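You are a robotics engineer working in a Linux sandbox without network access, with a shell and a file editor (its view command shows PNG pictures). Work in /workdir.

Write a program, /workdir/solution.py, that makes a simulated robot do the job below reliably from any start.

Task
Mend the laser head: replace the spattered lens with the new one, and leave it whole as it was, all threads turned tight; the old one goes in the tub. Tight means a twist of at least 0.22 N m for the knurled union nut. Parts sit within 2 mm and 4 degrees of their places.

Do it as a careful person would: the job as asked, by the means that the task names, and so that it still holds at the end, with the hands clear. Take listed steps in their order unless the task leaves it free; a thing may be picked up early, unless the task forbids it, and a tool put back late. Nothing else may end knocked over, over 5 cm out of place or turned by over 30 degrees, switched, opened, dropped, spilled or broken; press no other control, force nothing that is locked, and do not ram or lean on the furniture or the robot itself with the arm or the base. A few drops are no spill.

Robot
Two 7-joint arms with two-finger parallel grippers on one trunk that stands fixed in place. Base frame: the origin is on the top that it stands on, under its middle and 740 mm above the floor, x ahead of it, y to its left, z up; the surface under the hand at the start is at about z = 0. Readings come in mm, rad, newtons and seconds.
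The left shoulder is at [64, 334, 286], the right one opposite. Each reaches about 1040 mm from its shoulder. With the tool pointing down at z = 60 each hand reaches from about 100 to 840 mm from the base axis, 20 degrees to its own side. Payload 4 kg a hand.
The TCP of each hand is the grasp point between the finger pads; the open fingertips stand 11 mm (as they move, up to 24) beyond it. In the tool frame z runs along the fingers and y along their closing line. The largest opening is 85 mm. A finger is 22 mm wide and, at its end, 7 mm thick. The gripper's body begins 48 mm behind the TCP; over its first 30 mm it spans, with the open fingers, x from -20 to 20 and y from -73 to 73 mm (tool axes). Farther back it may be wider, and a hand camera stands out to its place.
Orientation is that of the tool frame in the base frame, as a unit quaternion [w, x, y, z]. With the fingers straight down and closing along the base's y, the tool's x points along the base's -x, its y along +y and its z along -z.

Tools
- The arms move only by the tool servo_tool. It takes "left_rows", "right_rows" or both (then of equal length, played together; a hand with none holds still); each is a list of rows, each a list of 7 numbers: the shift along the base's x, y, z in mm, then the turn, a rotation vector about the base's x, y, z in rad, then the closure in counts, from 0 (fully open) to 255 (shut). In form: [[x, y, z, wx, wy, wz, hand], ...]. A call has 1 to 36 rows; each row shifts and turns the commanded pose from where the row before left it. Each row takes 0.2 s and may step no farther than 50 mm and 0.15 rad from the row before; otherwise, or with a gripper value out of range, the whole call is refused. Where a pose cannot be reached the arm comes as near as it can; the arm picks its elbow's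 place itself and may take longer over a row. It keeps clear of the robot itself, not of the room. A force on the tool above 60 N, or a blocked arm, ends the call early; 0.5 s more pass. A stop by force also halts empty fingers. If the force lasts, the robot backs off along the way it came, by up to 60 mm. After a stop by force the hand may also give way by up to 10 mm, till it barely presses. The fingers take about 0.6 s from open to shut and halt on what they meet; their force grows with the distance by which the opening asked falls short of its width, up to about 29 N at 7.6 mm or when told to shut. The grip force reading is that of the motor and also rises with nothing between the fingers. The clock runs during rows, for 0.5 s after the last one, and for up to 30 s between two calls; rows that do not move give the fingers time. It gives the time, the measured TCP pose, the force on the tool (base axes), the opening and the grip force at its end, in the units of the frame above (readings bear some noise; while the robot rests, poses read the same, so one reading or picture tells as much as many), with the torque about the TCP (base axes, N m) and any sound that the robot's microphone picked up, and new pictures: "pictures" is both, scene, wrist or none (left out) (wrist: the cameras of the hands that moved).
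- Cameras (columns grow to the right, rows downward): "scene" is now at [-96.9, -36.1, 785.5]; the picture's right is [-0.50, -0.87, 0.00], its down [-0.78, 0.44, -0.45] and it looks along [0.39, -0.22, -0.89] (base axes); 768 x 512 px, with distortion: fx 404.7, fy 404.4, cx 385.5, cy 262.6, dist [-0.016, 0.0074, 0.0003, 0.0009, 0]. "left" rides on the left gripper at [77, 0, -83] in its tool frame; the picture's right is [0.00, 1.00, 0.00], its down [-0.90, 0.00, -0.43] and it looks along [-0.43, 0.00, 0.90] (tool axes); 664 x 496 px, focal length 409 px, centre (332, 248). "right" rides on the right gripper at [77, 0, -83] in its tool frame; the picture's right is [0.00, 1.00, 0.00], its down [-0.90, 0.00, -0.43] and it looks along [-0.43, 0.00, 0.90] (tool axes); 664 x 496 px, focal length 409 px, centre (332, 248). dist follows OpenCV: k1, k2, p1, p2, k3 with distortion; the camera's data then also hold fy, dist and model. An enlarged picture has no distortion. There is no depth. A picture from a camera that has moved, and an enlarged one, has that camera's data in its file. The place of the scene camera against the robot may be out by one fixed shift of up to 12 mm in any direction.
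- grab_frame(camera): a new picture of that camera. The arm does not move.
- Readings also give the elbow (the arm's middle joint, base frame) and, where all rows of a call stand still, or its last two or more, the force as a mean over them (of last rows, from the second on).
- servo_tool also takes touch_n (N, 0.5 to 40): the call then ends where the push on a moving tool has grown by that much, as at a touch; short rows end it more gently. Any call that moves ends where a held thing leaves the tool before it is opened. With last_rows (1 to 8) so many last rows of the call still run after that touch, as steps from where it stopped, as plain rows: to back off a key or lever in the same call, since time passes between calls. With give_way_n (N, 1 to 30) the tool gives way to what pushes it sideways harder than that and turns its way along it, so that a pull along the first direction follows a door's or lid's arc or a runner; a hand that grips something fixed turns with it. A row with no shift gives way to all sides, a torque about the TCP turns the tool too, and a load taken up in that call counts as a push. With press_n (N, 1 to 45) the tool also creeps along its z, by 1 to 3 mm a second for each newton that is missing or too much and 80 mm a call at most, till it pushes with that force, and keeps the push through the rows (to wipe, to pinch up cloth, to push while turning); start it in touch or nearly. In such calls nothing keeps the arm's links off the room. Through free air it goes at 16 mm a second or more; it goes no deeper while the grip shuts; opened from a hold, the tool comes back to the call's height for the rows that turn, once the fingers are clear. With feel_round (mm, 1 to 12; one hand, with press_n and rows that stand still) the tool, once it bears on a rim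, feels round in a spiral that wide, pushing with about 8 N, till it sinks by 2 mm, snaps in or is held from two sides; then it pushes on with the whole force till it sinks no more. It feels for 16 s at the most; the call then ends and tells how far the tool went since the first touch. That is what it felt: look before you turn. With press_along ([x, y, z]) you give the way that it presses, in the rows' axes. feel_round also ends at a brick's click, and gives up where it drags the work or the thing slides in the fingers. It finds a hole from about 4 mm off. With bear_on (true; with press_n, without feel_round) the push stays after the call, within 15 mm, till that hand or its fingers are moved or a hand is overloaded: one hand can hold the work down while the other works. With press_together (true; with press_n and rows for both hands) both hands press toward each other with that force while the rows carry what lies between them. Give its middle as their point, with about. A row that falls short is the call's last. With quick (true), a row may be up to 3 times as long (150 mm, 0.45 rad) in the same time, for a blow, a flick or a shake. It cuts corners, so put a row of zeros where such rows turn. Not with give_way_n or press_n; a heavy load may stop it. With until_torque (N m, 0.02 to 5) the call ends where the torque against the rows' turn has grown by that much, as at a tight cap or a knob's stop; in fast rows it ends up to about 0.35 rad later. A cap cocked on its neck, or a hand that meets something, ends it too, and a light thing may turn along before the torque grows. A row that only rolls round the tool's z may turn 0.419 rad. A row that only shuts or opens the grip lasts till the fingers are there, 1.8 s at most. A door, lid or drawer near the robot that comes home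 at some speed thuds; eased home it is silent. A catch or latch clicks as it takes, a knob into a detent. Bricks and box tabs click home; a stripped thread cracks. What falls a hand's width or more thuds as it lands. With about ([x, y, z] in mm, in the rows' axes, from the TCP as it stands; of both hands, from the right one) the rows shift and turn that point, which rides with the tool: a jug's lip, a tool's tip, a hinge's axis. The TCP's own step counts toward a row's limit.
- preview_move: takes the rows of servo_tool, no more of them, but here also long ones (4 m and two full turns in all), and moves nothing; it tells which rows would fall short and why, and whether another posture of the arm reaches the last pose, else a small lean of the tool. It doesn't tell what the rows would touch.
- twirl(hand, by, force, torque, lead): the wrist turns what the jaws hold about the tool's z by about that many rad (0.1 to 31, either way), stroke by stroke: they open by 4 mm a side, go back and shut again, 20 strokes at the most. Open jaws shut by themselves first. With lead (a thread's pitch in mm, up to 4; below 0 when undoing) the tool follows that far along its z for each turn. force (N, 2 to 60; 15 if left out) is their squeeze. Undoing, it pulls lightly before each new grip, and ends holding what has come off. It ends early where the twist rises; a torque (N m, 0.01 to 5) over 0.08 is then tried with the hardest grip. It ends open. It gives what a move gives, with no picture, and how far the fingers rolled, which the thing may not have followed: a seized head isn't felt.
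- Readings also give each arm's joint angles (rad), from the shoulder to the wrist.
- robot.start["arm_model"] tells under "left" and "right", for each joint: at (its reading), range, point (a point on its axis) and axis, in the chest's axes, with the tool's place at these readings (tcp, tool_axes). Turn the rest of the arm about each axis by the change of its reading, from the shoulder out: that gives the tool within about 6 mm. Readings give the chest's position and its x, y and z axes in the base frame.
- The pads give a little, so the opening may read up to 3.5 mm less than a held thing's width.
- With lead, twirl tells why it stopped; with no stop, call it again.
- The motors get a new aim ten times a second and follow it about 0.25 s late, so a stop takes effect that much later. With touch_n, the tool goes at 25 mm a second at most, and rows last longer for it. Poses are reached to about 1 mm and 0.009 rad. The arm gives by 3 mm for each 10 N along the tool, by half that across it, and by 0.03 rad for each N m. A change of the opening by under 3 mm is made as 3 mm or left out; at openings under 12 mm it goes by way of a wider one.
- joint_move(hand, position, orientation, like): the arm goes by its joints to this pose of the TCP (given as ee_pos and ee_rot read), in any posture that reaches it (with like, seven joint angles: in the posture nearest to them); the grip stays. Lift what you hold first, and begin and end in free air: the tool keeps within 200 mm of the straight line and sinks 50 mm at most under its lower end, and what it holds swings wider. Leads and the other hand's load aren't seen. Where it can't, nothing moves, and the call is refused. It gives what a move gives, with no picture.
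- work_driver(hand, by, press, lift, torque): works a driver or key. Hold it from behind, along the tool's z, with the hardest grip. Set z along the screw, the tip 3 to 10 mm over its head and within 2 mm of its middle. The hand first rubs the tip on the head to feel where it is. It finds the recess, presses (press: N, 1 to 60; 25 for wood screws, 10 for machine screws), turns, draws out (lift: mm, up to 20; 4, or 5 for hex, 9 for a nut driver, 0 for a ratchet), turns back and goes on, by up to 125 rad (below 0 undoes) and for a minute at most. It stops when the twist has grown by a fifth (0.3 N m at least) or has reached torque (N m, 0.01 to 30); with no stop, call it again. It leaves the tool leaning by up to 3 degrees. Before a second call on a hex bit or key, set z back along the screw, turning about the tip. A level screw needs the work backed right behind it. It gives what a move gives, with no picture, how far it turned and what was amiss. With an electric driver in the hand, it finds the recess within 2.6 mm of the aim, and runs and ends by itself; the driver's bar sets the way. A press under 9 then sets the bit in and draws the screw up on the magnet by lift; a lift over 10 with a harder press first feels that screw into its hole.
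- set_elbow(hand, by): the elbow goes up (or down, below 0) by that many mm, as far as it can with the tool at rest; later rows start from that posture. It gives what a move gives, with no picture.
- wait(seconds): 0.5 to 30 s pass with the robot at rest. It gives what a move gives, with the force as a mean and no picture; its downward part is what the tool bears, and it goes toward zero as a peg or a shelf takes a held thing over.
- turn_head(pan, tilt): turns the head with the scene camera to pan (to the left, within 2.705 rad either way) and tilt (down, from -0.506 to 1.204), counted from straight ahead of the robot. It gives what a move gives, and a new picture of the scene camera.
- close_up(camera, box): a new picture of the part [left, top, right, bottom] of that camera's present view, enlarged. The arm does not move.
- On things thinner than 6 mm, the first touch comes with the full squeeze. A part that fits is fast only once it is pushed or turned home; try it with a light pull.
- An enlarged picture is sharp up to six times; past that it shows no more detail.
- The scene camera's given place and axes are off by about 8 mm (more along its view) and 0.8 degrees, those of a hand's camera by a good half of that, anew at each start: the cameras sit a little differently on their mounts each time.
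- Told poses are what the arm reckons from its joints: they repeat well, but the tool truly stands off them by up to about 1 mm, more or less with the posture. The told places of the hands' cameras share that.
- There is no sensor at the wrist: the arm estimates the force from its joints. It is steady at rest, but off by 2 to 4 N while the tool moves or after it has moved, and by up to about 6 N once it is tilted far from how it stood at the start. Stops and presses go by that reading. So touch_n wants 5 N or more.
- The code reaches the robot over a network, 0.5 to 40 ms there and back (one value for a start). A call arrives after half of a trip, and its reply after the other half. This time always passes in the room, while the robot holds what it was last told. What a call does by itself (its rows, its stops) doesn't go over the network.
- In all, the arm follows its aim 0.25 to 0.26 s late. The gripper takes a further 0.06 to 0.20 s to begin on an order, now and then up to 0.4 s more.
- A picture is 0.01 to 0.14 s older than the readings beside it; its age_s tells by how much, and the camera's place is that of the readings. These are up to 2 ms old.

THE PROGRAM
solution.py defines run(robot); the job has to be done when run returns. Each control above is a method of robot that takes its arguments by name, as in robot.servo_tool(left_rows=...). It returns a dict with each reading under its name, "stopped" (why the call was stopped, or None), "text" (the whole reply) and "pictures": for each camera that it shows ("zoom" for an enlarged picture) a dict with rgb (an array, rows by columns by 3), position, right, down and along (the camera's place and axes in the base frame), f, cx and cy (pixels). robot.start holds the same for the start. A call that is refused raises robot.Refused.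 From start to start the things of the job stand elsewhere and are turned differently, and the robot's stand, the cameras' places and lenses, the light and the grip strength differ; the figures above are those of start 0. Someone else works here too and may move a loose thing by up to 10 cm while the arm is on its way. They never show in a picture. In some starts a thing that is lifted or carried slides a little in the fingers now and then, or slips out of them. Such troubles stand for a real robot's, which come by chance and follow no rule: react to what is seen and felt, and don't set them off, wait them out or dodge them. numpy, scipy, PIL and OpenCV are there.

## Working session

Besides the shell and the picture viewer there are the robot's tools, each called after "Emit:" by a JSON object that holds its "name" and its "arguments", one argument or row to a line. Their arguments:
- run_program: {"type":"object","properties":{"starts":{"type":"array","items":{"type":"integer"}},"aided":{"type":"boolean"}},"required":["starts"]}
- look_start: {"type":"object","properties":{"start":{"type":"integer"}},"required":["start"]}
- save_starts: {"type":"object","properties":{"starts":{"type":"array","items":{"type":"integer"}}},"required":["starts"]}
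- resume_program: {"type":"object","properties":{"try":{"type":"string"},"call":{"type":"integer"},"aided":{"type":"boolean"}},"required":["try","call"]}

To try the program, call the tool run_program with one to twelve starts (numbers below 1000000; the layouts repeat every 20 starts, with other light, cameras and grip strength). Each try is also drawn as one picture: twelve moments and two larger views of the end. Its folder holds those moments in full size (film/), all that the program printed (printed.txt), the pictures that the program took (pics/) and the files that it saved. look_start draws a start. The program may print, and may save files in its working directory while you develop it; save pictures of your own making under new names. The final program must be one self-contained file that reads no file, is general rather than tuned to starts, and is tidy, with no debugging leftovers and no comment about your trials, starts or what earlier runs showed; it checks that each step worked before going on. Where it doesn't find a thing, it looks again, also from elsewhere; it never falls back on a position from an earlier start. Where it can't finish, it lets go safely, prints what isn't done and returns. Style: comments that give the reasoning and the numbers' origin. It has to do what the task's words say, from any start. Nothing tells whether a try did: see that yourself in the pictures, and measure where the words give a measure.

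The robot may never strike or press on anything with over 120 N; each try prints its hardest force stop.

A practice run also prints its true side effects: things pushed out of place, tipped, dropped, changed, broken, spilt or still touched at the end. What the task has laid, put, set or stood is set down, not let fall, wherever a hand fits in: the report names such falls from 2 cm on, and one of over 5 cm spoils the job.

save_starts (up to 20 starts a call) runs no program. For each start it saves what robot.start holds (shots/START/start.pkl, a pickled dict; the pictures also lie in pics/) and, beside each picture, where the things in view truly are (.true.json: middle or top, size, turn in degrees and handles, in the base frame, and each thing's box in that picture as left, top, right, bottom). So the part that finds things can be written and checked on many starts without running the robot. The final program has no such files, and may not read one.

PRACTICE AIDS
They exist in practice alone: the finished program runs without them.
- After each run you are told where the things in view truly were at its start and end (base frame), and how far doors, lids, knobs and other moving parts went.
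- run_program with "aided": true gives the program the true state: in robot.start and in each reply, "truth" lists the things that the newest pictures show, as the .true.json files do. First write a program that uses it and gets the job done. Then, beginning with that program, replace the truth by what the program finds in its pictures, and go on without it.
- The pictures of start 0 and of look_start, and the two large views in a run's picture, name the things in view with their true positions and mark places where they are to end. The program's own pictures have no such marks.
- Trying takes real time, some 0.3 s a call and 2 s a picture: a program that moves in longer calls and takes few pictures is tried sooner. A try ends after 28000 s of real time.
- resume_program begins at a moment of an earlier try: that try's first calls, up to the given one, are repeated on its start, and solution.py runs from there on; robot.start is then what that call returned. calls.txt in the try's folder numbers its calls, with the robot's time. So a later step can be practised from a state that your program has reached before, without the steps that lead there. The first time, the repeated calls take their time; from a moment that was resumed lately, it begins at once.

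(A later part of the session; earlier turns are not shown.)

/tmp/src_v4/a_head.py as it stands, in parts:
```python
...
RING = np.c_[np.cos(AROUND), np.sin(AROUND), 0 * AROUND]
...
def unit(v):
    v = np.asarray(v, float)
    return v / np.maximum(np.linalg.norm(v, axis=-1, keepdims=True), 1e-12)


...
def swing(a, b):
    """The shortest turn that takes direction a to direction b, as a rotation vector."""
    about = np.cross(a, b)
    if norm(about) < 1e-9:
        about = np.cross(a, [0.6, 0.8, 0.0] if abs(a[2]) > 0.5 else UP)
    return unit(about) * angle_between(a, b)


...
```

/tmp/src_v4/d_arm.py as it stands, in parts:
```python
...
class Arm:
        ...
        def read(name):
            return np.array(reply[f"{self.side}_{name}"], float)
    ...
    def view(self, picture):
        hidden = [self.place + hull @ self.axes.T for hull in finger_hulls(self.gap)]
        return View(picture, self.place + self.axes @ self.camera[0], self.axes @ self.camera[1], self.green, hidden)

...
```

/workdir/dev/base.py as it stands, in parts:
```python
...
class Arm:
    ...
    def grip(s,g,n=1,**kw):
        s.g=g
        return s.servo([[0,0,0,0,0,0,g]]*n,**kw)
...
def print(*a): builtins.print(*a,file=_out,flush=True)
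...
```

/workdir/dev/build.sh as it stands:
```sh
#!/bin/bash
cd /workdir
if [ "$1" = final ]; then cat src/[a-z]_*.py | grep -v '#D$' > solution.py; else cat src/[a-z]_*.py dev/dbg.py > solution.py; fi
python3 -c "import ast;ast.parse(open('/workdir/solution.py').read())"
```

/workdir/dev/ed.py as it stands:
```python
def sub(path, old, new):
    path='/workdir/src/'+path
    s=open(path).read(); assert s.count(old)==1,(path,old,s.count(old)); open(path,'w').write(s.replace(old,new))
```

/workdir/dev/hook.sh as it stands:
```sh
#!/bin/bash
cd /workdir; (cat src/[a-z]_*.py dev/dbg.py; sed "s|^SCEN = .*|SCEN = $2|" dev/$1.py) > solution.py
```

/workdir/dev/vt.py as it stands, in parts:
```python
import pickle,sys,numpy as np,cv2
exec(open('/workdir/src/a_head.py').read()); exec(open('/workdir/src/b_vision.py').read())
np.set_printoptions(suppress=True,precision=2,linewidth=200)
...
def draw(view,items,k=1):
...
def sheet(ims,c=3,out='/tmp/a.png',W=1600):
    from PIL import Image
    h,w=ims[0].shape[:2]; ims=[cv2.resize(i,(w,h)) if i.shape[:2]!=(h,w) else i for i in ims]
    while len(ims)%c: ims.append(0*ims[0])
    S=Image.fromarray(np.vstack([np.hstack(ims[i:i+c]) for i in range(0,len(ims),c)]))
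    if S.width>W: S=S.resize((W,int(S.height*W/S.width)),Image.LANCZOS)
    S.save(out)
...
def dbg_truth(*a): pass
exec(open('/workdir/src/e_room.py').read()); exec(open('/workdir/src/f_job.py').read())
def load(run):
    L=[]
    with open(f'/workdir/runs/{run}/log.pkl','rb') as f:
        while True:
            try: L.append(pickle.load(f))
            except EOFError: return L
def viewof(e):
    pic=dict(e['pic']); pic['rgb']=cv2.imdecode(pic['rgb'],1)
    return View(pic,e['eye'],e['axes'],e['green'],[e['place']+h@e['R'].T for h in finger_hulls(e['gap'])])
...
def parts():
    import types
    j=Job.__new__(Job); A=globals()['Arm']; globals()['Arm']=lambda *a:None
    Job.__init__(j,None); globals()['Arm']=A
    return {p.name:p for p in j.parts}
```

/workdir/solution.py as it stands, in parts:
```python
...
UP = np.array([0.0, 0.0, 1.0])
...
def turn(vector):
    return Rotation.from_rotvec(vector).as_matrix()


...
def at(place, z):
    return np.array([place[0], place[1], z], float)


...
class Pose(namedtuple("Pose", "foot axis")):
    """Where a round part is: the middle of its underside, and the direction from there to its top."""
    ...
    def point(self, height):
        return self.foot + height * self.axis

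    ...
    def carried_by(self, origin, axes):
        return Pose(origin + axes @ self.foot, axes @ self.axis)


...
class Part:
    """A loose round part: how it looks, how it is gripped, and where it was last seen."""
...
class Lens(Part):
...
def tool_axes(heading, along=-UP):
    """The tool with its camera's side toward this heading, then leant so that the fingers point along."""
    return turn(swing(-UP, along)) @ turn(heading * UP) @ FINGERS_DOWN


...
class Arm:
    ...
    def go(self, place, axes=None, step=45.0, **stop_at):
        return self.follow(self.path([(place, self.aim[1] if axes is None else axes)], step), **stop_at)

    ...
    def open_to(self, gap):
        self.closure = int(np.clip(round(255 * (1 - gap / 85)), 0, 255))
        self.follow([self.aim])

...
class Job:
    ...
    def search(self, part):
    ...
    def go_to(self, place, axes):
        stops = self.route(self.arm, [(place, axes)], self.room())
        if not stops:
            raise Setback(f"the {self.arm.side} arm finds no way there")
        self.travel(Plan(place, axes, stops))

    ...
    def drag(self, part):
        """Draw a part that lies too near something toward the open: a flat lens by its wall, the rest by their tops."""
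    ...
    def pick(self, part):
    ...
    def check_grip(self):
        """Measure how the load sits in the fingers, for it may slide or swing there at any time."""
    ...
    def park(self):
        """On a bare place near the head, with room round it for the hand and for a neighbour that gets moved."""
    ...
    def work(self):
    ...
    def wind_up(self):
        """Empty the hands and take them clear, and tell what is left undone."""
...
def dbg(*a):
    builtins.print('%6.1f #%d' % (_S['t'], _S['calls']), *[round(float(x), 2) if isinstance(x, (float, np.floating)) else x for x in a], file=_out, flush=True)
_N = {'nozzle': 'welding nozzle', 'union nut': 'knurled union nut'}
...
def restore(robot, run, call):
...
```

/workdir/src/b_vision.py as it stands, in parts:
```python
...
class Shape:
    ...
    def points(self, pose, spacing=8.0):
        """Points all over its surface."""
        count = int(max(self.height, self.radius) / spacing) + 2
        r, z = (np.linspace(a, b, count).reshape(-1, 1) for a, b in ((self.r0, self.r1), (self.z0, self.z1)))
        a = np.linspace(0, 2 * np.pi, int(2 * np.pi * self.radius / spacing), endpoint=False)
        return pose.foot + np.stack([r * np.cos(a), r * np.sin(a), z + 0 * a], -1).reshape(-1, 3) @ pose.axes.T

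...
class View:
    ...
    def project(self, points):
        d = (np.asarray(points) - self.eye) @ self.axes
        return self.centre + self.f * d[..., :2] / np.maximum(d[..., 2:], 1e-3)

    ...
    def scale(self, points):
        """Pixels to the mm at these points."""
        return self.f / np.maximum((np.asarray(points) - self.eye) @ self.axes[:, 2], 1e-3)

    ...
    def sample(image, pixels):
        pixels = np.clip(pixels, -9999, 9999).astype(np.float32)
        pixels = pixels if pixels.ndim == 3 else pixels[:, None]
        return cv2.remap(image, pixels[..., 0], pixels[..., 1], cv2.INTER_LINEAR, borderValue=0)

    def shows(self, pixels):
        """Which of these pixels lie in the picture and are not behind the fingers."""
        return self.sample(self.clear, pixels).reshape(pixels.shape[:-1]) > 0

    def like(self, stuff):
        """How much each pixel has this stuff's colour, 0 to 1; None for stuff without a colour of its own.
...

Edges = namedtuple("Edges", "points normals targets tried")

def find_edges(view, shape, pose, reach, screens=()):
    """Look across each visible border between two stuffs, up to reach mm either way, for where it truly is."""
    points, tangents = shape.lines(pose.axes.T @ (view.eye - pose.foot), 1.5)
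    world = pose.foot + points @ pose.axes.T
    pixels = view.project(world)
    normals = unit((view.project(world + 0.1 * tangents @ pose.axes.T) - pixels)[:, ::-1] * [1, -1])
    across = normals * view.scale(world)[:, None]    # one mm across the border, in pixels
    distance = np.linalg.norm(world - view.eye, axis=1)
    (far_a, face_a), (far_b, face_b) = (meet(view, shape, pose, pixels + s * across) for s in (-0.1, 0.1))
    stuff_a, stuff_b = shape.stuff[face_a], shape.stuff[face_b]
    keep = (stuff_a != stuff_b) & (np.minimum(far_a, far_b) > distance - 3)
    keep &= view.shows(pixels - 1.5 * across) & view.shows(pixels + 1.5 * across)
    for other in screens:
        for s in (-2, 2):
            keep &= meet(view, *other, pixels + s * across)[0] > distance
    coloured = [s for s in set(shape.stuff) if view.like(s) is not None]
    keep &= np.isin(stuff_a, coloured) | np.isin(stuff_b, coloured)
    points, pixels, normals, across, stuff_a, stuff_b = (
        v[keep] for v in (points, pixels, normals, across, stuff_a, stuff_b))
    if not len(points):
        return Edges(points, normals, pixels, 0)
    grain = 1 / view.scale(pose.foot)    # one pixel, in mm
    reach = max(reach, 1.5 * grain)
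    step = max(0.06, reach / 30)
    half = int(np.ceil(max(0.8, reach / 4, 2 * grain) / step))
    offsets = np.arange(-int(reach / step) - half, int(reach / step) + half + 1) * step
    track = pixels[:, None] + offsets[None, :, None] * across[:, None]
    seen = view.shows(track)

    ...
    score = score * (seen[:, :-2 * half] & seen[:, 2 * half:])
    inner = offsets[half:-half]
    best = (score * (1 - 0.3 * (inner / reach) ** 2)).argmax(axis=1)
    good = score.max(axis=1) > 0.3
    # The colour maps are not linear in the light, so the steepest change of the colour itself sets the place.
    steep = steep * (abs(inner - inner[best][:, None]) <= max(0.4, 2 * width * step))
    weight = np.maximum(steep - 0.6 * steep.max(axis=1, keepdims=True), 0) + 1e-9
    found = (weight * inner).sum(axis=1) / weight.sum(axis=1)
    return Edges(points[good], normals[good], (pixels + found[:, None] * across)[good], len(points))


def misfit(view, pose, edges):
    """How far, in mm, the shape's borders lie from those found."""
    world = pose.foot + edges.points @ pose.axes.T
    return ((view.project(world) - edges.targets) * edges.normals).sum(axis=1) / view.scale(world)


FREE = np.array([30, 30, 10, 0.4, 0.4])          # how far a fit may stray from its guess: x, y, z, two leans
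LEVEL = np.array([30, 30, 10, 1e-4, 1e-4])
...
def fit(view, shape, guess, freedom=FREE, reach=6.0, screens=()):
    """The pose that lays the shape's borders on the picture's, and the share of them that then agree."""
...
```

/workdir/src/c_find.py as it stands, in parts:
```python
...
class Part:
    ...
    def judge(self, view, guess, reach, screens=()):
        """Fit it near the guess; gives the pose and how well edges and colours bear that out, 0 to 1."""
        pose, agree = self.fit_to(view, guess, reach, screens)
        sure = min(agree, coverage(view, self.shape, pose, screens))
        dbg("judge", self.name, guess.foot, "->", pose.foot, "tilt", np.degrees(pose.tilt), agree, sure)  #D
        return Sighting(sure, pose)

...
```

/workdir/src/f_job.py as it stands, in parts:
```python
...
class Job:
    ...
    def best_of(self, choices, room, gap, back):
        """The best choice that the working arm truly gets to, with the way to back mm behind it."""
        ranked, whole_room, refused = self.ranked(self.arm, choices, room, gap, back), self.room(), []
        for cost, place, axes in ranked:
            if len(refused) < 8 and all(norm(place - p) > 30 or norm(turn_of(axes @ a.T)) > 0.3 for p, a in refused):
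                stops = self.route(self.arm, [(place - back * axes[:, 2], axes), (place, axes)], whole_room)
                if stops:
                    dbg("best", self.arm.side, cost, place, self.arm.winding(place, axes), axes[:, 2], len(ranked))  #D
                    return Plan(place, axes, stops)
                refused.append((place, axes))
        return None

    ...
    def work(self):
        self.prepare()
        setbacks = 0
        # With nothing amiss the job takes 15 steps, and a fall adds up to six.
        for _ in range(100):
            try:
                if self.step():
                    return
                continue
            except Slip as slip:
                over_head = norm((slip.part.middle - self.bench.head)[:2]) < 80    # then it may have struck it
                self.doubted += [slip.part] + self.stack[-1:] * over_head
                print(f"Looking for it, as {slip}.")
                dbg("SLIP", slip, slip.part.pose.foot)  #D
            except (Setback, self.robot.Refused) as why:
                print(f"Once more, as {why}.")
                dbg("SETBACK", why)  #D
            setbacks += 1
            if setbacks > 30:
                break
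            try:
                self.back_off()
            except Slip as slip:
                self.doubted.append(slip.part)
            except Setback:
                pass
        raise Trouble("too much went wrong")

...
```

View /tmp/a.png

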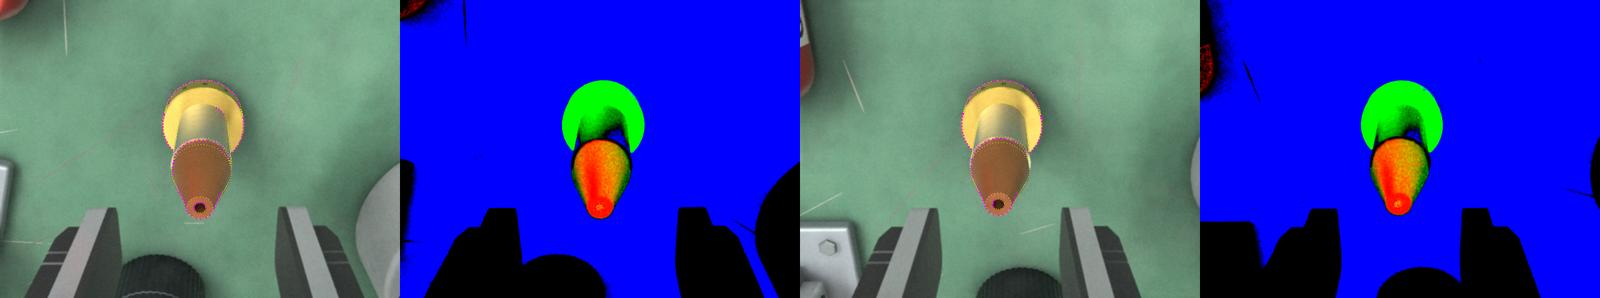

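Emit:
{"name": "resume_program", "arguments": {
  "try": "024_start3",
  "call": 176,
  "aided": true
}}

```text
start 3: the program ran to its end; ended at 566 s after 182 calls; force stops 0; side effects: none; picture: runs/030_start3/film.png
truly, at the start (base frame, mm): new lens middle [198.0, 261.0, 14.0], turned -21.0 degrees; welding nozzle middle [275.0, 100.0, 150.0], turned -90.0 degrees; knurled union nut middle [275.0, 100.0, 114.0], turned -90.0 degrees; used tub top [275.0, -85.0, 4.0], turned -90.0 degrees; laser head leaflet middle [486.0, 160.0, 133.0], turned -86.0 degrees; optics pad middle [232.0, 258.0, 3.0], turned -55.0 degrees; tub middle [275.0, -85.0, 16.0], turned -90.0 degrees
truly, at the end (base frame, mm): new lens middle [198.0, 261.0, 14.0], turned -21.0 degrees; welding nozzle middle [143.0, -24.0, 42.0], turned 143.0 degrees; knurled union nut middle [134.0, 95.0, 18.0], turned -68.0 degrees; spattered lens middle [275.0, -85.0, 12.0], turned -75.0 degrees; used tub top [275.0, -85.0, 4.0], turned -90.0 degrees
Not done: the new lens is not in its place on the head; the nozzle is not in its place on the head; the union nut is not in its place on the head; the union nut is not tight.
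```

```bash
cd /workdir; grep -E "ROUND|hook|SETBACK|SLIP|TROUBLE|drag|INSPECT|set down|MOVED" runs/030_start3/out.txt | cut -c1-170 | head -70
```

```text
 344.9 #21 MOVED welding nozzle [168.  67.  33.] [149.  33.  14.] 100 hand [162.   70.   46.4]
 344.9 #22 ROUND dropped nozzle at [-70. -30.  24.] -> [-126.29  -67.36   14.  ] 100
 363.9 #35 INSPECT nozzle c [149.91  32.78  14.26] tilt 99.36 sure 0.7 ERR [ 0.9 -0.2  0.3] true tilt 100
 393.1 #55 set down nozzle [175.71 -63.06  20.68] [-0.85 -0.5  -0.17] 0.16
 424.9 #79 set down nozzle [140. -84.   0.] [-0.  0.  1.] 0.6
 427.3 #82 ROUND ok nozzle 82.4
 457.8 #100 ROUND dropped nozzle at [-66. -30.  24.] -> [-70.29 -77.36  14.  ] 100
 473.3 #112 INSPECT nozzle c [205.37  22.87  13.44] tilt 100.76 sure 0.73 ERR [ 0.4 -0.1 -0.6] true tilt 100
 498.2 #131 set down nozzle [175.63 -62.94  20.68] [-0.85 -0.5  -0.17] -0.21
 533.6 #153 set down nozzle [140. -84.   0.] [-0.  0.  1.] 1.03
 536.2 #156 ROUND ok nozzle 78.4
 548.6 #167 hook the left arm finds no way there
 548.6 #168 ROUND dropped nozzle at [-66. -30.  24.] -> [-135.29 -184.36   62.  ] 0
 558.9 #177 set down nozzle [144. -24.   0.] [ 0. -0.  1.] 0.61
 561.3 #180 ROUND ok nozzle 12.7
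```

```bash
cd /workdir; cat > dev/x9.py <<'EOF'
SCEN = None
def _run(robot):
    run_, call = SCEN
    job = restore(robot, run_, call)
    def until(step):
        job.step = step
        try: job.work()
        except Trouble as why: dbg('TROUBLE', why); return False
        return True
    def parked(part):
        def step():
            if job.arm.load: job.park()
            elif job.doubted: job.search(job.doubted[0])
            elif part.pose.tilt > 0.1 or part in job.stack: job.pick(part)
            else: return True
        return step
    def truth(name):
        t = [t for t in job.robot.grab_frame(camera=job.arm.side)['truth'] if t['name'] == _N.get(name, name)]
        dbg('ROUND truth', name, *([np.array(t[0]['centre']), t[0]['tilt']] if t else []))
    new = job.new; keep = Lens.fit_to; Lens.fit_to = Part.fit_to
    new.pose = Pose(new.pose.point(15), -UP)
    until(parked(new)); truth('new lens')
    Lens.fit_to = keep; job.doubted.append(new); job.shunned.clear()
    until(parked(new)); truth('new lens')
    part = job.nozzle; job.pick(part); arm = job.arm; spot = at(arm.head, 0) + [-66, -30, 24]; job.check_grip()
    axes = tool_axes(1.57) @ turn([0, 1.1, 0]); place = spot - axes @ arm.grip.foot
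    job.go_to(at(place, 200), axes); arm.go(place, step=10.0, touch_n=6); part.pose = arm.grip.carried_by(arm.place, arm.axes); arm.load = None
    arm.open_to(part.width + 7); job.robot.wait(seconds=1); arm.go(at(place, 200))
    job.doubted.append(part); job.search(part); truth('nozzle'); job.drag(part); truth('nozzle')
    job.doubted.append(part); job.search(part); job.pick(part)
    job.wind_up()
EOF
dev/hook.sh x9 "('024_start3',176)"; sed -i 's/if setbacks > 30:/if setbacks > 7:/' solution.py
```

```text
(no output)
```

Emit:
{"name": "resume_program", "arguments": {
  "try": "024_start3",
  "call": 176,
  "aided": true
}}

```text
start 3: the program ran to its end; ended at 521 s after 166 calls; force stops 0; side effects: none; picture: runs/031_start3/film.png
truly, at the start (base frame, mm): new lens middle [198.0, 261.0, 14.0], turned -21.0 degrees; welding nozzle middle [275.0, 100.0, 150.0], turned -90.0 degrees; knurled union nut middle [275.0, 100.0, 114.0], turned -90.0 degrees; used tub top [275.0, -85.0, 4.0], turned -90.0 degrees; laser head leaflet middle [486.0, 160.0, 133.0], turned -86.0 degrees; optics pad middle [232.0, 258.0, 3.0], turned -55.0 degrees; tub middle [275.0, -85.0, 16.0], turned -90.0 degrees
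truly, at the end (base frame, mm): new lens middle [302.0, 416.0, 8.0], turned 81.0 degrees; welding nozzle middle [138.0, -84.0, 13.0], turned -70.0 degrees; knurled union nut middle [135.0, 94.0, 18.0], turned -69.0 degrees; spattered lens middle [275.0, -85.0, 12.0], turned -75.0 degrees; used tub top [275.0, -85.0, 4.0], turned -90.0 degrees
Once more, as the new lens lies otherwise than it seemed.
Not done: the new lens is not in its place on the head; the nozzle is not in its place on the head; the union nut is not in its place on the head; the union nut is not tight.
```

```bash
cd /workdir; grep -E "ROUND|hook|SETBACK|SLIP|TROUBLE|drag|INSPECT|set down|MOVED|SEE|CRASH|Error" runs/031_start3/out.txt | cut -c1-170 | head -70
```

```text
 320.9 #8 SEE new lens c [199.28 260.71  14.54] tilt 179.63 sure 0.77 ERR [ 1.3 -0.3  0.5] true tilt 0
 338.9 #21 set down new lens [298.21 422.47  17.95] [ 0.51 -0.86 -0.  ] 0.31
 341.1 #24 SEE new lens c [301.97 415.61  18.32] tilt 90.54 sure 0.78 ERR [-0.   0.6  0.3] true tilt 90
 347.9 #31 SEE new lens c [302.14 415.16  18.72] tilt 89.91 sure 0.87 ERR [0.1 0.2 0.7] true tilt 90
 361.9 #42 set down new lens [302.03 423.5   17.95] [-0. -1.  0.] 0.74
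 363.9 #45 SEE new lens c [302.03 416.13  18.37] tilt 89.85 sure 0.87 ERR [0.  0.1 0.4] true tilt 90
 372.9 #51 SEE new lens c [302.14 415.6   18.54] tilt 89.62 sure 0.87 ERR [ 0.1 -0.4  0.5] true tilt 90
 392.8 #65 set down new lens [302. 416.   0.] [-0.  0.  1.] -0.15
 395.0 #68 SEE new lens c [302.03 415.25   6.28] tilt 1.63 sure 0.7 ERR [ 0.  -0.7 -1.7] true tilt 180
 395.0 #69 ROUND truth new lens [302. 416.   8.] 180
 407.2 #81 INSPECT new lens c [301.97 416.45   7.57] tilt 179.83 sure 0.95 ERR [-0.   0.4 -0.4] true tilt 180
 416.1 #87 SEE new lens c [300.63 412.49   4.46] tilt 0.0 sure 0.54 ERR [-1.4 -3.5 -3.5] true tilt 180
 416.1 #87 SETBACK the new lens lies otherwise than it seemed
 418.5 #90 ROUND truth new lens [302. 416.   8.] 180
 426.1 #96 SEE nozzle c [144.06 -17.91  40.99] tilt 0.29 sure 0.7 ERR [ 0.1  1.1 -1. ] true tilt 0
 466.7 #120 INSPECT nozzle c [205.69  20.44  13.23] tilt 100.93 sure 0.79 ERR [0.7 0.4 0.2] true tilt 100
 466.7 #121 ROUND truth nozzle [205.  20.  13.] 100
 475.6 #127 drag nozzle [-38.89 -38.89   0.  ] [205.8  19.9  47.7] [0.4 0.  1.1] True
 478.9 #128 MOVED welding nozzle [205.  21.  13.] [177.  11.  13.] 100 hand [205.8  19.9  47.7]
 478.9 #128 dragged [166.7 -18.8  42.5] [3.2 0.  3.6]
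 479.6 #130 ROUND truth nozzle [177.  11.  13.] 100
 491.2 #142 INSPECT nozzle c [177.56  10.82  13.65] tilt 100.71 sure 0.77 ERR [ 0.6 -0.2  0.7] true tilt 100
 496.1 #148 SEE nozzle c [178.2   11.08  12.23] tilt 101.1 sure 0.77 ERR [ 1.2  0.1 -0.8] true tilt 100
 512.8 #161 set down nozzle [175.88 -63.35  20.68] [-0.85 -0.49 -0.17] -0.31
 515.2 #164 SEE nozzle c [139.22 -84.15  11.92] tilt 101.33 sure 0.75 ERR [ 1.2 -0.2 -1.1] true tilt 100
```

```bash
cd /workdir; grep -E " pic " runs/031_start3/out.txt | sed -n 10,24p; cat > /tmp/m.py <<'EOF'
exec(open('/workdir/dev/vt.py').read())
L=load('031_start3'); ims=[]; P=parts(); p=P['new lens']
for i,e in enumerate(L):
    t=[t for t in e['truth'] if t['name']=='new lens']
    if e['tag']!='close_view' or not t or t[0]['tilt'] not in (0,180): continue
    v=viewof(e); c=np.array(t[0]['centre'],float)-[0,0,.5]
    if not v.shows(v.project(c[None]))[0]: continue
    r=[]
    for ax in (UP,-UP):
        for F in (FREE,LEVEL):
            pose,agree=fit(v,p.shape,Pose(c-7.5*ax,ax),F,2.5); r.append((round(agree,2),(pose.point(7.5)-c).round(1).tolist()))
    print(i,t[0]['tilt'],v.scale(c).round(1),r)
    ims.append(draw(v,[(p.shape,pose)]))
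sheet(ims,c=3)
EOF
python3 /tmp/m.py
```

```text
 358.8 #40 pic 9 check_grip
 363.9 #45 pic 10 close_view
 371.6 #49 pic 11 look_about
 372.9 #51 pic 12 close_view
 378.7 #56 pic 13 check_grip
 386.2 #60 pic 14 look_about
 389.6 #63 pic 15 check_grip
 395.0 #68 pic 16 close_view
 399.3 #73 pic 17 search
 402.3 #77 pic 18 close_view
 407.2 #81 pic 19 close_view
 414.6 #85 pic 20 look_about
 416.1 #87 pic 21 close_view
 425.1 #94 pic 22 look_about
 426.1 #96 pic 23 close_view
1 0 6.7 [(np.float64(0.99), [0.6, 0.2, 0.5]), (np.float64(0.99), [0.6, 0.1, 0.6]), (np.float64(0.76), [1.1, -0.2, 1.0]), (np.float64(0.76), [1.3, -0.2, 1.0])]
16 180 6.5 [(np.float64(0.7), [0.0, -0.7, -1.2]), (np.float64(0.62), [-0.1, -2.6, -2.2]), (np.float64(0.0), [0.1, 1.5, -0.8]), (np.float64(0.34), [0.1, 2.5, 0.2])]
18 180 6.6 [(np.float64(0.81), [-0.0, 0.6, 0.4]), (np.float64(0.81), [0.0, 0.6, 0.4]), (np.float64(1.0), [-0.0, 0.5, 0.5]), (np.float64(0.99), [-0.2, 0.1, -0.8])]
19 180 6.6 [(np.float64(0.81), [0.2, 0.4, 0.3]), (np.float64(0.81), [0.2, 0.4, 0.3]), (np.float64(1.0), [-0.2, 0.6, -0.5]), (np.float64(1.0), [-0.5, 0.8, -1.7])]
21 180 6.5 [(np.float64(0.63), [-0.4, -0.6, -1.2]), (np.float64(0.6), [-1.2, -3.4, -2.9]), (np.float64(0.02), [-0.1, 0.2, -1.0]), (np.float64(0.0), [-0.3, 0.5, 0.4])]
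```

View /tmp/a.png

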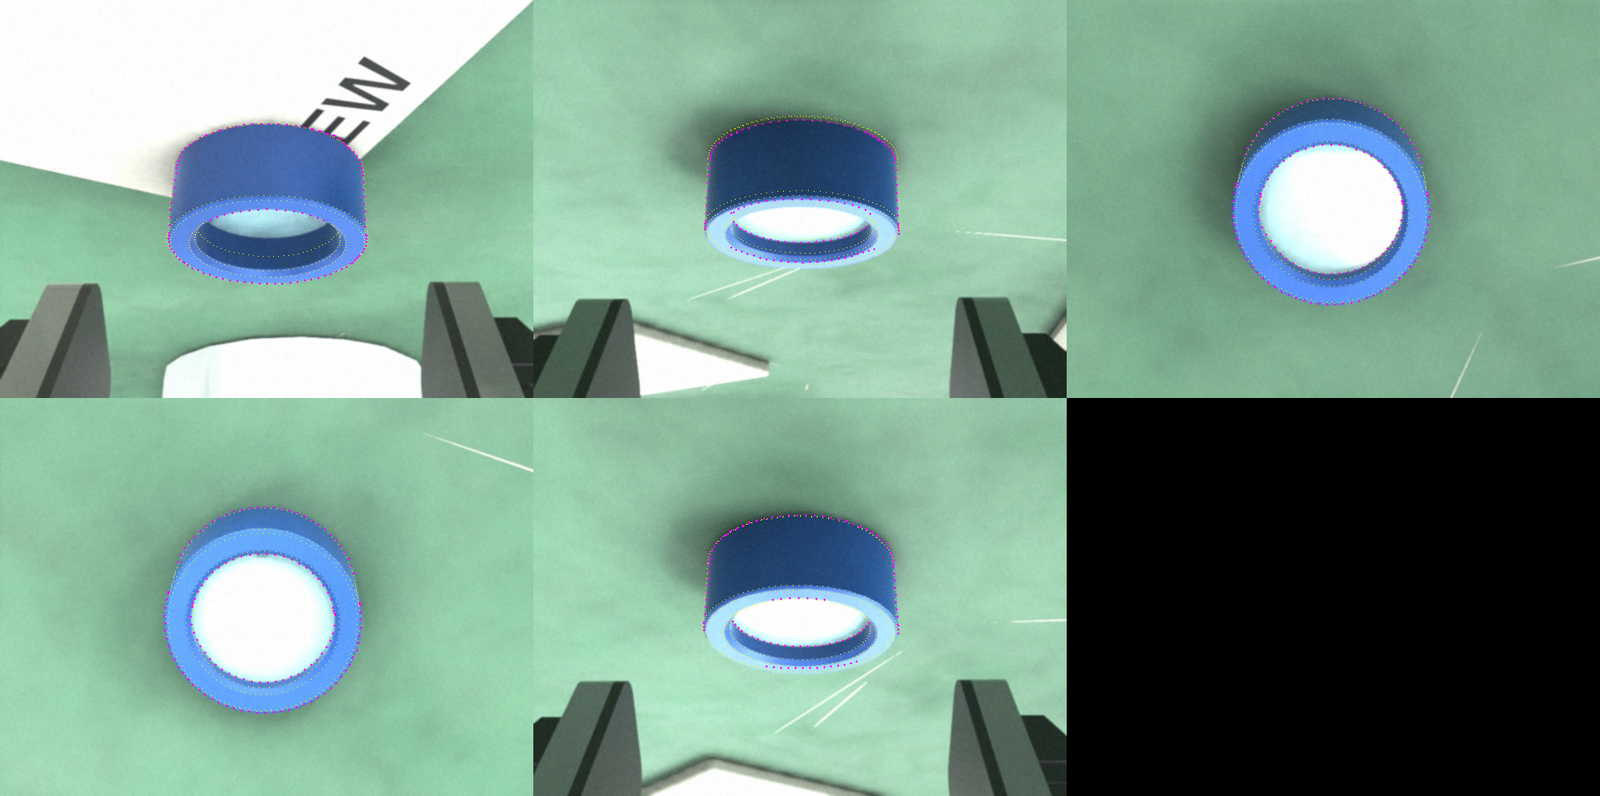

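```bash
cd /workdir; cat > /tmp/m.py <<'EOF'
exec(open('/workdir/dev/vt.py').read())
L=load('031_start3'); ims=[]; P=parts(); p=P['new lens']
fe=find_edges
def find_edges(view,shape,pose,reach,screens=()):
    e=fe(view,shape,pose,reach,screens); m=misfit(view,pose,e)
    print('  ',reach,pose.point(7.5),len(e.points),e.tried,np.percentile(m,[5,25,50,75,95]) if len(m) else '')
    return e
for i in (16,21):
    v=viewof(L[i]); c=np.array([302,416,7.5])
    pose,agree=fit(v,p.shape,Pose(c+7.5*UP,-UP),LEVEL,2.5); print(agree)
    w=c+7.5*UP+15.7*RING; print(v.bench,v.sample(v.rgb,v.project(w))[::4,0].round().tolist())
    ims+=[np.clip(v.rgb,0,255).astype(np.uint8),(np.dstack([v.like('blue')]*3)*255).astype(np.uint8)]
sheet(ims,c=4)
EOF
python3 /tmp/m.py
```

```text
   2.5 [302.  416.    7.5] 141 154 [-1.9  -0.32 -0.08  0.04  1.98]
   2.5 [302.31 418.13   7.17] 141 155 [-1.08 -0.52  0.36  0.87  1.08]
   1.5 [301.33 423.13   7.91] 89 156 [-1.48 -0.71  0.07  0.84  1.47]
   1.0 [302.52 419.61   7.97] 135 156 [-0.88 -0.6   0.49  0.83  0.92]
   0.7 [302.21 418.55   7.6 ] 130 158 [-0.64 -0.58  0.45  0.54  0.63]
0.34177215189873417
[131. 179. 148.] [[182.0, 232.0, 254.0], [178.0, 225.0, 253.0], [176.0, 221.0, 252.0], [182.0, 227.0, 254.0], [182.0, 229.0, 254.0], [183.0, 228.0, 254.0]]
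   2.5 [302.  416.    7.5] 157 164 [-2.12 -0.28 -0.04  0.27  2.37]
   2.5 [301.36 416.44   6.28] 157 164 [-1.52 -0.7   0.02  0.92  1.57]
   1.5 [307.5  426.1    7.89] 28 174 [-1.46 -1.13 -0.13  0.94  1.42]
   1.0 [297.8  414.43   7.67] 51 163 [-0.87 -0.13  0.57  0.82  0.96]
   0.7 [301.29 417.47   8.75] 85 162 [-0.64 -0.58 -0.22  0.25  0.63]
0.0
[142. 196. 162.] [[179.0, 232.0, 253.0], [163.0, 216.0, 254.0], [172.0, 228.0, 253.0], [186.0, 238.0, 254.0], [178.0, 229.0, 254.0], [178.0, 230.0, 253.0]]
```

View /tmp/a.png

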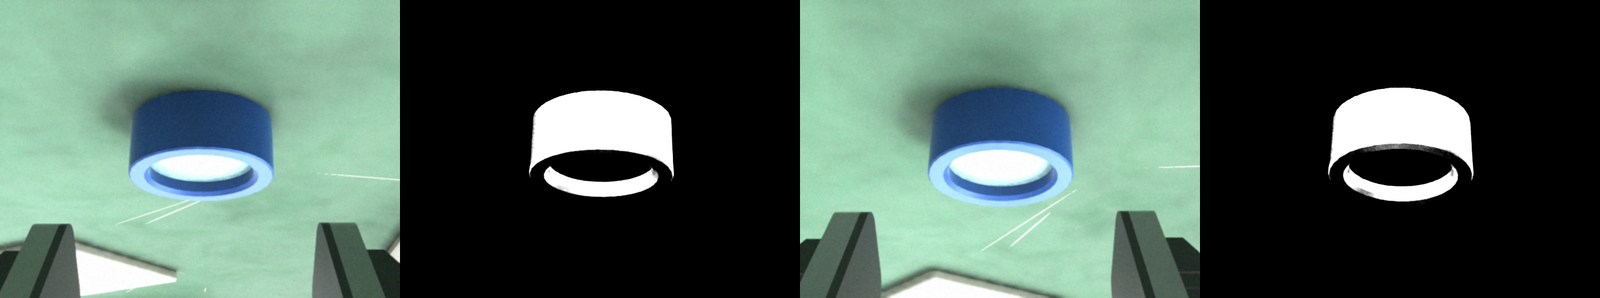

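```bash
cd /workdir; python3 - <<'EOF'
exec(open('/workdir/dev/ed.py').read())
sub('b_vision.py', 'Edges = namedtuple("Edges", "points normals targets tried")', '''# Points of a shape, counted from its foot with its axis this way, and the pixels at which they were found.
Edges = namedtuple("Edges", "axis points normals targets tried")''')
sub('b_vision.py', """    world = pose.foot + points @ pose.axes.T
    pixels = view.project(world)
    normals = unit((view.project(world + 0.1 * tangents @ pose.axes.T) - pixels)[:, ::-1] * [1, -1])
""", """    points, tangents = points @ pose.axes.T, tangents @ pose.axes.T
    world = pose.foot + points
    pixels = view.project(world)
    normals = unit((view.project(world + 0.1 * tangents) - pixels)[:, ::-1] * [1, -1])
""")
sub('b_vision.py', "return Edges(points, normals, pixels, 0)", "return Edges(pose.axis, points, normals, pixels, 0)")
sub('b_vision.py', "return Edges(points[good],", "return Edges(pose.axis, points[good],")
sub('b_vision.py', "    world = pose.foot + edges.points @ pose.axes.T\n", "    world = pose.foot + edges.points @ turn(swing(edges.axis, pose.axis)).T\n")
EOF
cat > /tmp/m6.py <<'EOF'
exec(open('/workdir/dev/vt.py').read())
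L=load('031_start3'); P=parts(); p=P['new lens']
for i,e in enumerate(L):
    t=[t for t in e['truth'] if t['name']=='new lens']
    if e['tag']!='close_view' or not t or t[0]['tilt'] not in (0,180): continue
    v=viewof(e); c=np.array(t[0]['centre'],float)-[0,0,.5]
    if not v.shows(v.project(c[None]))[0]: continue
    r=[]
    for ax in (UP,-UP):
        for F in (FREE,LEVEL):
            pose,agree=fit(v,p.shape,Pose(c-7.5*ax,ax),F,2.5); r.append((round(float(agree),2),(pose.point(7.5)-c).round(1).tolist()))
    print(i,t[0]['tilt'],v.scale(c).round(1),r)
    for ax in (UP,-UP):
        s=p.judge(v,Pose(c-7.5*ax+1,ax),6.0); print('      ',ax[2],round(s.sure,2),s.pose.point(7.5)-c,round(np.degrees(s.pose.tilt)))
EOF
python3 /tmp/m6.py
```

```text
1 0 6.7 [(0.99, [0.6, 0.2, 0.5]), (0.99, [0.6, 0.1, 0.6]), (0.79, [0.4, 0.2, 0.5]), (0.79, [0.6, 0.1, 0.7])]
       1.0 0.97 [0.58 0.16 0.55] 0
       -1.0 0.97 [0.62 0.14 0.57] 0
16 180 6.5 [(0.7, [0.0, -0.7, -1.2]), (0.62, [-0.1, -2.6, -2.2]), (0.68, [0.0, 0.2, -0.1]), (0.64, [0.0, 0.6, -0.0])]
       1.0 0.7 [ 0.03 -0.72 -1.21] 2
       -1.0 0.69 [ 0.03  0.13 -0.18] 179
18 180 6.6 [(0.81, [-0.0, 0.6, 0.4]), (0.81, [0.0, 0.6, 0.4]), (1.0, [0.0, 0.6, 0.7]), (1.0, [0.0, 0.6, 0.7])]
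       1.0 0.95 [0.03 0.63 0.74] 180
       -1.0 0.95 [0.02 0.61 0.71] 179
19 180 6.6 [(0.81, [0.2, 0.4, 0.3]), (0.81, [0.2, 0.4, 0.3]), (1.0, [0.2, 0.4, 0.5]), (1.0, [0.2, 0.4, 0.5])]
       1.0 0.97 [0.2  0.38 0.55] 180
       -1.0 0.97 [0.2  0.39 0.54] 180
21 180 6.5 [(0.63, [-0.4, -0.6, -1.2]), (0.6, [-1.2, -3.4, -2.9]), (0.63, [-0.0, 0.6, 0.4]), (0.65, [0.1, 1.0, 0.6])]
       1.0 0.65 [0.06 0.85 0.49] 180
       -1.0 0.63 [-0.02  0.65  0.44] 179
```

```bash
cd /workdir; dev/build.sh final; awk 'length>120{print FILENAME": "FNR": "length}' solution.py; grep -n "dbg\|#D\|truth\|traceback" solution.py; python3 -m pyflakes solution.py 2>&1 | head; wc -l solution.py; python3 - <<'EOF'
import ast,re,collections
s=open('/workdir/solution.py').read(); t=ast.parse(s)
names=[n.name for n in ast.walk(t) if isinstance(n,(ast.FunctionDef,ast.ClassDef))]+[x.id for n in t.body if isinstance(n,ast.Assign) for tt in n.targets for x in ast.walk(tt) if isinstance(x,ast.Name)]
for n in sorted(set(names)):
    if len(re.findall(r'\b'+n+r'\b',s))<2: print('unused',n)
for f in ast.walk(t):
    if isinstance(f,ast.FunctionDef):
        st={x.id for x in ast.walk(f) if isinstance(x,ast.Name) and isinstance(x.ctx,ast.Store)}|{a.arg for a in f.args.args}; ld={x.id for x in ast.walk(f) if isinstance(x,ast.Name) and isinstance(x.ctx,ast.Load)}
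        if st-ld-{'_','self'}: print(f.name,st-ld-{'_','self'})
attrs=set(re.findall(r'self\.(\w+)',s))
for a in attrs:
    if len(re.findall(r'\b'+a+r'\b',s))<2: print('attr',a)
EOF
```

```text
python3.13: No module named pyflakes
1669 solution.py
unused run
best_of {'cost'}
```

```bash
cd /workdir; python3 - <<'EOF'
exec(open('/workdir/dev/ed.py').read())
sub('f_job.py', "        for cost, place, axes in ranked:\n", "        for _, place, axes in ranked:\n")
sub('f_job.py', 'dbg("best", self.arm.side, cost, place', 'dbg("best", self.arm.side, _, place')
EOF
dev/build.sh final; cp solution.py /tmp/final_v5.py; rm -rf /tmp/src_v5; cp -r src /tmp/src_v5
```

```text
(no output)
```

Emit:
{"name": "run_program", "arguments": {
  "starts": [1000,1001,1002,1003,1004,1005,1006,1007,1008,1009],
  "aided": false
}}

```text
start 1000: the program ran to its end; ended at 540 s after 313 calls; force stops 0; side effects: none; picture: runs/032_start1000/film.png
truly, at the start (base frame, mm): new lens middle [458.0, -84.0, 8.0], turned 133.0 degrees; welding nozzle middle [275.0, -100.0, 150.0], turned -90.0 degrees; knurled union nut middle [275.0, -100.0, 114.0], turned -90.0 degrees; used tub top [275.0, -285.0, 4.0], turned -90.0 degrees; laser head leaflet middle [618.0, -176.0, 133.0], turned -92.0 degrees; optics pad middle [270.0, 70.0, 3.0], turned -90.0 degrees; tub middle [275.0, -285.0, 16.0], turned -90.0 degrees
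truly, at the end (base frame, mm): welding nozzle middle [275.0, -101.0, 150.0], turned -99.0 degrees; knurled union nut middle [275.0, -100.0, 114.0], turned 59.0 degrees; spattered lens middle [277.0, -286.0, 12.0], turned -60.0 degrees; used tub top [275.0, -285.0, 4.0], turned -90.0 degrees
The laser head is mended.

start 1001: the program ran to its end; ended at 613 s after 368 calls; force stops 1, the hardest at 60 N; side effects: none; picture: runs/032_start1001/film.png
truly, at the start (base frame, mm): new lens middle [216.0, 90.0, 13.0], turned -174.0 degrees; welding nozzle middle [275.0, 50.0, 150.0], turned -90.0 degrees; knurled union nut middle [275.0, 50.0, 114.0], turned -90.0 degrees; used tub top [275.0, -135.0, 4.0], turned -90.0 degrees; tub middle [275.0, -135.0, 16.0], turned -90.0 degrees; laser head leaflet middle [574.0, 91.0, 133.0], turned -76.0 degrees; optics pad middle [270.0, 220.0, 3.0], turned -90.0 degrees
truly, at the end (base frame, mm): welding nozzle middle [275.0, 49.0, 150.0], turned -107.0 degrees; knurled union nut middle [275.0, 50.0, 114.0], turned -105.0 degrees; spattered lens middle [275.0, -135.0, 12.0], turned -60.0 degrees; used tub top [275.0, -135.0, 4.0], turned -90.0 degrees
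Looking for it, as the union nut slipped out of the fingers.
Once more, as the left arm did not get where it should.
Looking for it, as the union nut slipped out of the fingers.
The laser head is mended.

start 1002: the program ran to its end; ended at 547 s after 316 calls; force stops 0; side effects: none; picture: runs/032_start1002/film.png
truly, at the start (base frame, mm): new lens middle [196.0, 91.0, 8.0], turned 169.0 degrees; welding nozzle middle [275.0, 50.0, 150.0], turned -90.0 degrees; knurled union nut middle [275.0, 50.0, 114.0], turned -90.0 degrees; used tub top [275.0, -135.0, 4.0], turned -90.0 degrees; tub middle [275.0, -135.0, 16.0], turned -90.0 degrees; laser head leaflet middle [608.0, 76.0, 133.0], turned -109.0 degrees; optics pad middle [270.0, 220.0, 3.0], turned -90.0 degrees
truly, at the end (base frame, mm): welding nozzle middle [275.0, 50.0, 150.0], turned -107.0 degrees; knurled union nut middle [275.0, 50.0, 114.0], turned 70.0 degrees; spattered lens middle [277.0, -136.0, 12.0], turned -60.0 degrees; used tub top [275.0, -135.0, 4.0], turned -90.0 degrees
The laser head is mended.

start 1003: the program ran to its end; ended at 592 s after 389 calls; force stops 0; side effects: none; picture: runs/032_start1003/film.png
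truly, at the start (base frame, mm): new lens middle [198.0, 261.0, 14.0], turned -21.0 degrees; welding nozzle middle [275.0, 100.0, 150.0], turned -90.0 degrees; knurled union nut middle [275.0, 100.0, 114.0], turned -90.0 degrees; used tub top [275.0, -85.0, 4.0], turned -90.0 degrees; laser head leaflet middle [486.0, 160.0, 133.0], turned -86.0 degrees
truly, at the end (base frame, mm): new lens middle [289.0, -227.0, 8.0], turned 4.0 degrees; welding nozzle middle [142.0, -23.0, 42.0], turned -143.0 degrees; knurled union nut middle [136.0, 94.0, 18.0], turned -68.0 degrees; spattered lens middle [276.0, -85.0, 12.0], turned -75.0 degrees; used tub top [275.0, -85.0, 4.0], turned -90.0 degrees
Looking for it, as the spattered lens slipped out of the fingers.
Looking for it, as the new lens slipped out of the fingers.
Once more, as there is no way to set the new lens down.
Once more, as there is no way to set the new lens down.
Once more, as there is no way to set the new lens down.
Once more, as there is no way to set the new lens down.
Once more, as there is no way to set the new lens down.
Once more, as there is no way to set the new lens down.
Once more, as there is no way to set the new lens down.
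Once more, as there is no way to set the new lens down.
Once more, as there is no way to set the new lens down.
Once more, as there is no way to set the new lens down.
Once more, as there is no way to set the new lens down.
Once more, as there is no way to set the new lens down.
Once more, as there is no way to set the new lens down.
Once more, as there is no way to set the new lens down.
Once more, as there is no way to set the new lens down.
Once more, as there is no way to set the new lens down.
Once more, as there is no way to set the new lens down.
Once more, as there is no way to set the new lens down.
Once more, as there is no way to set the new lens down.
Once more, as there is no way to set the new lens down.
Once more, as there is no way to set the new lens down.
Once more, as there is no way to set the new lens down.
Once more, as there is no way to set the new lens down.
Once more, as there is no way to set the new lens down.
Once more, as there is no way to set the new lens down.
Once more, as there is no way to set the new lens down.
Once more, as there is no way to set the new lens down.
Once more, as there is no way to set the new lens down.
Once more, as there is no way to set the new lens down.
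Stopping, as too much went wrong.
Not done: the new lens is not in its place on the head; the nozzle is not in its place on the head; the union nut is not in its place on the head; the union nut is not tight.

start 1004: the program ran to its end; ended at 799 s after 530 calls; force stops 0; side effects: none; picture: runs/032_start1004/film.png
truly, at the start (base frame, mm): new lens middle [157.0, 242.0, 11.0], turned -123.0 degrees; welding nozzle middle [275.0, 50.0, 150.0], turned -90.0 degrees; knurled union nut middle [275.0, 50.0, 114.0], turned -90.0 degrees; used tub top [275.0, -135.0, 4.0], turned -90.0 degrees; laser head leaflet middle [557.0, 70.0, 133.0], turned -106.0 degrees
truly, at the end (base frame, mm): welding nozzle middle [276.0, 50.0, 150.0], turned -63.0 degrees; knurled union nut middle [275.0, 50.0, 114.0], turned 77.0 degrees; spattered lens middle [275.0, -135.0, 12.0], turned -60.0 degrees; used tub top [275.0, -135.0, 4.0], turned -90.0 degrees
Looking for it, as the nozzle slipped out of the fingers.
Looking for it, as the nozzle slipped out of the fingers.
Looking for it, as the nozzle slipped out of the fingers.
Looking for it, as the nozzle slipped out of the fingers.
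Looking for it, as the nozzle slipped out of the fingers.
The laser head is mended.

start 1005: the program ran to its end; ended at 536 s after 316 calls; force stops 0; side effects: none; picture: runs/032_start1005/film.png
truly, at the start (base frame, mm): new lens middle [373.0, 184.0, 8.0], turned 127.0 degrees; welding nozzle middle [275.0, 50.0, 150.0], turned -90.0 degrees; knurled union nut middle [275.0, 50.0, 114.0], turned -90.0 degrees; used tub top [275.0, -135.0, 4.0], turned -90.0 degrees; tub middle [275.0, -135.0, 16.0], turned -90.0 degrees; laser head leaflet middle [619.0, 43.0, 133.0], turned -79.0 degrees; optics pad middle [270.0, 220.0, 3.0], turned -90.0 degrees
truly, at the end (base frame, mm): welding nozzle middle [275.0, 50.0, 150.0], turned -67.0 degrees; knurled union nut middle [275.0, 50.0, 114.0], turned 61.0 degrees; spattered lens middle [276.0, -135.0, 12.0], turned -60.0 degrees; used tub top [275.0, -135.0, 4.0], turned -90.0 degrees
The laser head is mended.

start 1006: the program ran to its end; ended at 558 s after 319 calls; force stops 0; side effects: none; picture: runs/032_start1006/film.png
truly, at the start (base frame, mm): new lens middle [132.0, 145.0, 8.0], turned -140.0 degrees; welding nozzle middle [225.0, 50.0, 150.0], turned -90.0 degrees; knurled union nut middle [225.0, 50.0, 114.0], turned -90.0 degrees; used tub top [225.0, -135.0, 4.0], turned -90.0 degrees; laser head leaflet middle [442.0, 131.0, 133.0], turned -105.0 degrees; tub middle [225.0, -135.0, 16.0], turned -90.0 degrees
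truly, at the end (base frame, mm): welding nozzle middle [225.0, 50.0, 150.0], turned -101.0 degrees; knurled union nut middle [225.0, 50.0, 114.0], turned 53.0 degrees; spattered lens middle [226.0, -136.0, 12.0], turned -63.0 degrees; used tub top [225.0, -135.0, 4.0], turned -90.0 degrees
The laser head is mended.

start 1007: the program ran to its end; ended at 545 s after 315 calls; force stops 0; side effects: none; picture: runs/032_start1007/film.png
truly, at the start (base frame, mm): new lens middle [88.0, 59.0, 8.0], turned 79.0 degrees; welding nozzle middle [225.0, 100.0, 150.0], turned -90.0 degrees; knurled union nut middle [225.0, 100.0, 114.0], turned -90.0 degrees; used tub top [225.0, -85.0, 4.0], turned -90.0 degrees; laser head leaflet middle [428.0, 220.0, 133.0], turned -95.0 degrees; tub middle [225.0, -85.0, 16.0], turned -90.0 degrees
truly, at the end (base frame, mm): welding nozzle middle [225.0, 99.0, 150.0], turned -94.0 degrees; knurled union nut middle [225.0, 100.0, 114.0], turned 70.0 degrees; spattered lens middle [227.0, -85.0, 12.0], turned -60.0 degrees; used tub top [225.0, -85.0, 4.0], turned -90.0 degrees
The laser head is mended.

start 1008: the program ran to its end; ended at 559 s after 325 calls; force stops 0; side effects: none; picture: runs/032_start1008/film.png
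truly, at the start (base frame, mm): new lens middle [84.0, 176.0, 8.0], turned 100.0 degrees; welding nozzle middle [175.0, 0.0, 150.0], turned -90.0 degrees; knurled union nut middle [175.0, 0.0, 114.0], turned -90.0 degrees; used tub top [175.0, -185.0, 4.0], turned -90.0 degrees; laser head leaflet middle [421.0, 114.0, 133.0], turned -79.0 degrees; tub middle [175.0, -185.0, 16.0], turned -90.0 degrees
truly, at the end (base frame, mm): welding nozzle middle [175.0, -1.0, 150.0], turned -83.0 degrees; knurled union nut middle [175.0, 0.0, 114.0], turned 59.0 degrees; spattered lens middle [176.0, -185.0, 12.0], turned -45.0 degrees; used tub top [175.0, -185.0, 4.0], turned -90.0 degrees
The laser head is mended.

start 1009: the program ran to its end; ended at 534 s after 312 calls; force stops 0; side effects: none; picture: runs/032_start1009/film.png
truly, at the start (base frame, mm): new lens middle [285.0, -34.0, 8.0], turned 55.0 degrees; welding nozzle middle [275.0, 50.0, 150.0], turned -90.0 degrees; knurled union nut middle [275.0, 50.0, 114.0], turned -90.0 degrees; used tub top [275.0, -135.0, 4.0], turned -90.0 degrees; laser head leaflet middle [478.0, 21.0, 133.0], turned -92.0 degrees; optics pad middle [270.0, 220.0, 3.0], turned -90.0 degrees; tub middle [275.0, -135.0, 16.0], turned -90.0 degrees
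truly, at the end (base frame, mm): welding nozzle middle [276.0, 50.0, 150.0], turned -92.0 degrees; knurled union nut middle [275.0, 50.0, 114.0], turned 67.0 degrees; spattered lens middle [277.0, -134.0, 12.0], turned -60.0 degrees; used tub top [275.0, -135.0, 4.0], turned -90.0 degrees
The laser head is mended.
```

```bash
cd /workdir; dev/build.sh; ls runs/032_start1003; tail -75 runs/032_start1003/calls.txt | cut -c1-150 | head -12
```

```text
calls.txt
film
film.png
pics
printed.txt
solution.py
315 501.7 s close_up
316 501.9 s close_up
317 504.6 s servo_tool
318 504.6 s close_up
319 504.8 s close_up
320 507.3 s servo_tool
321 507.4 s close_up
322 507.6 s close_up
323 510.1 s servo_tool
324 510.1 s close_up
325 510.4 s close_up
326 513.0 s servo_tool
```

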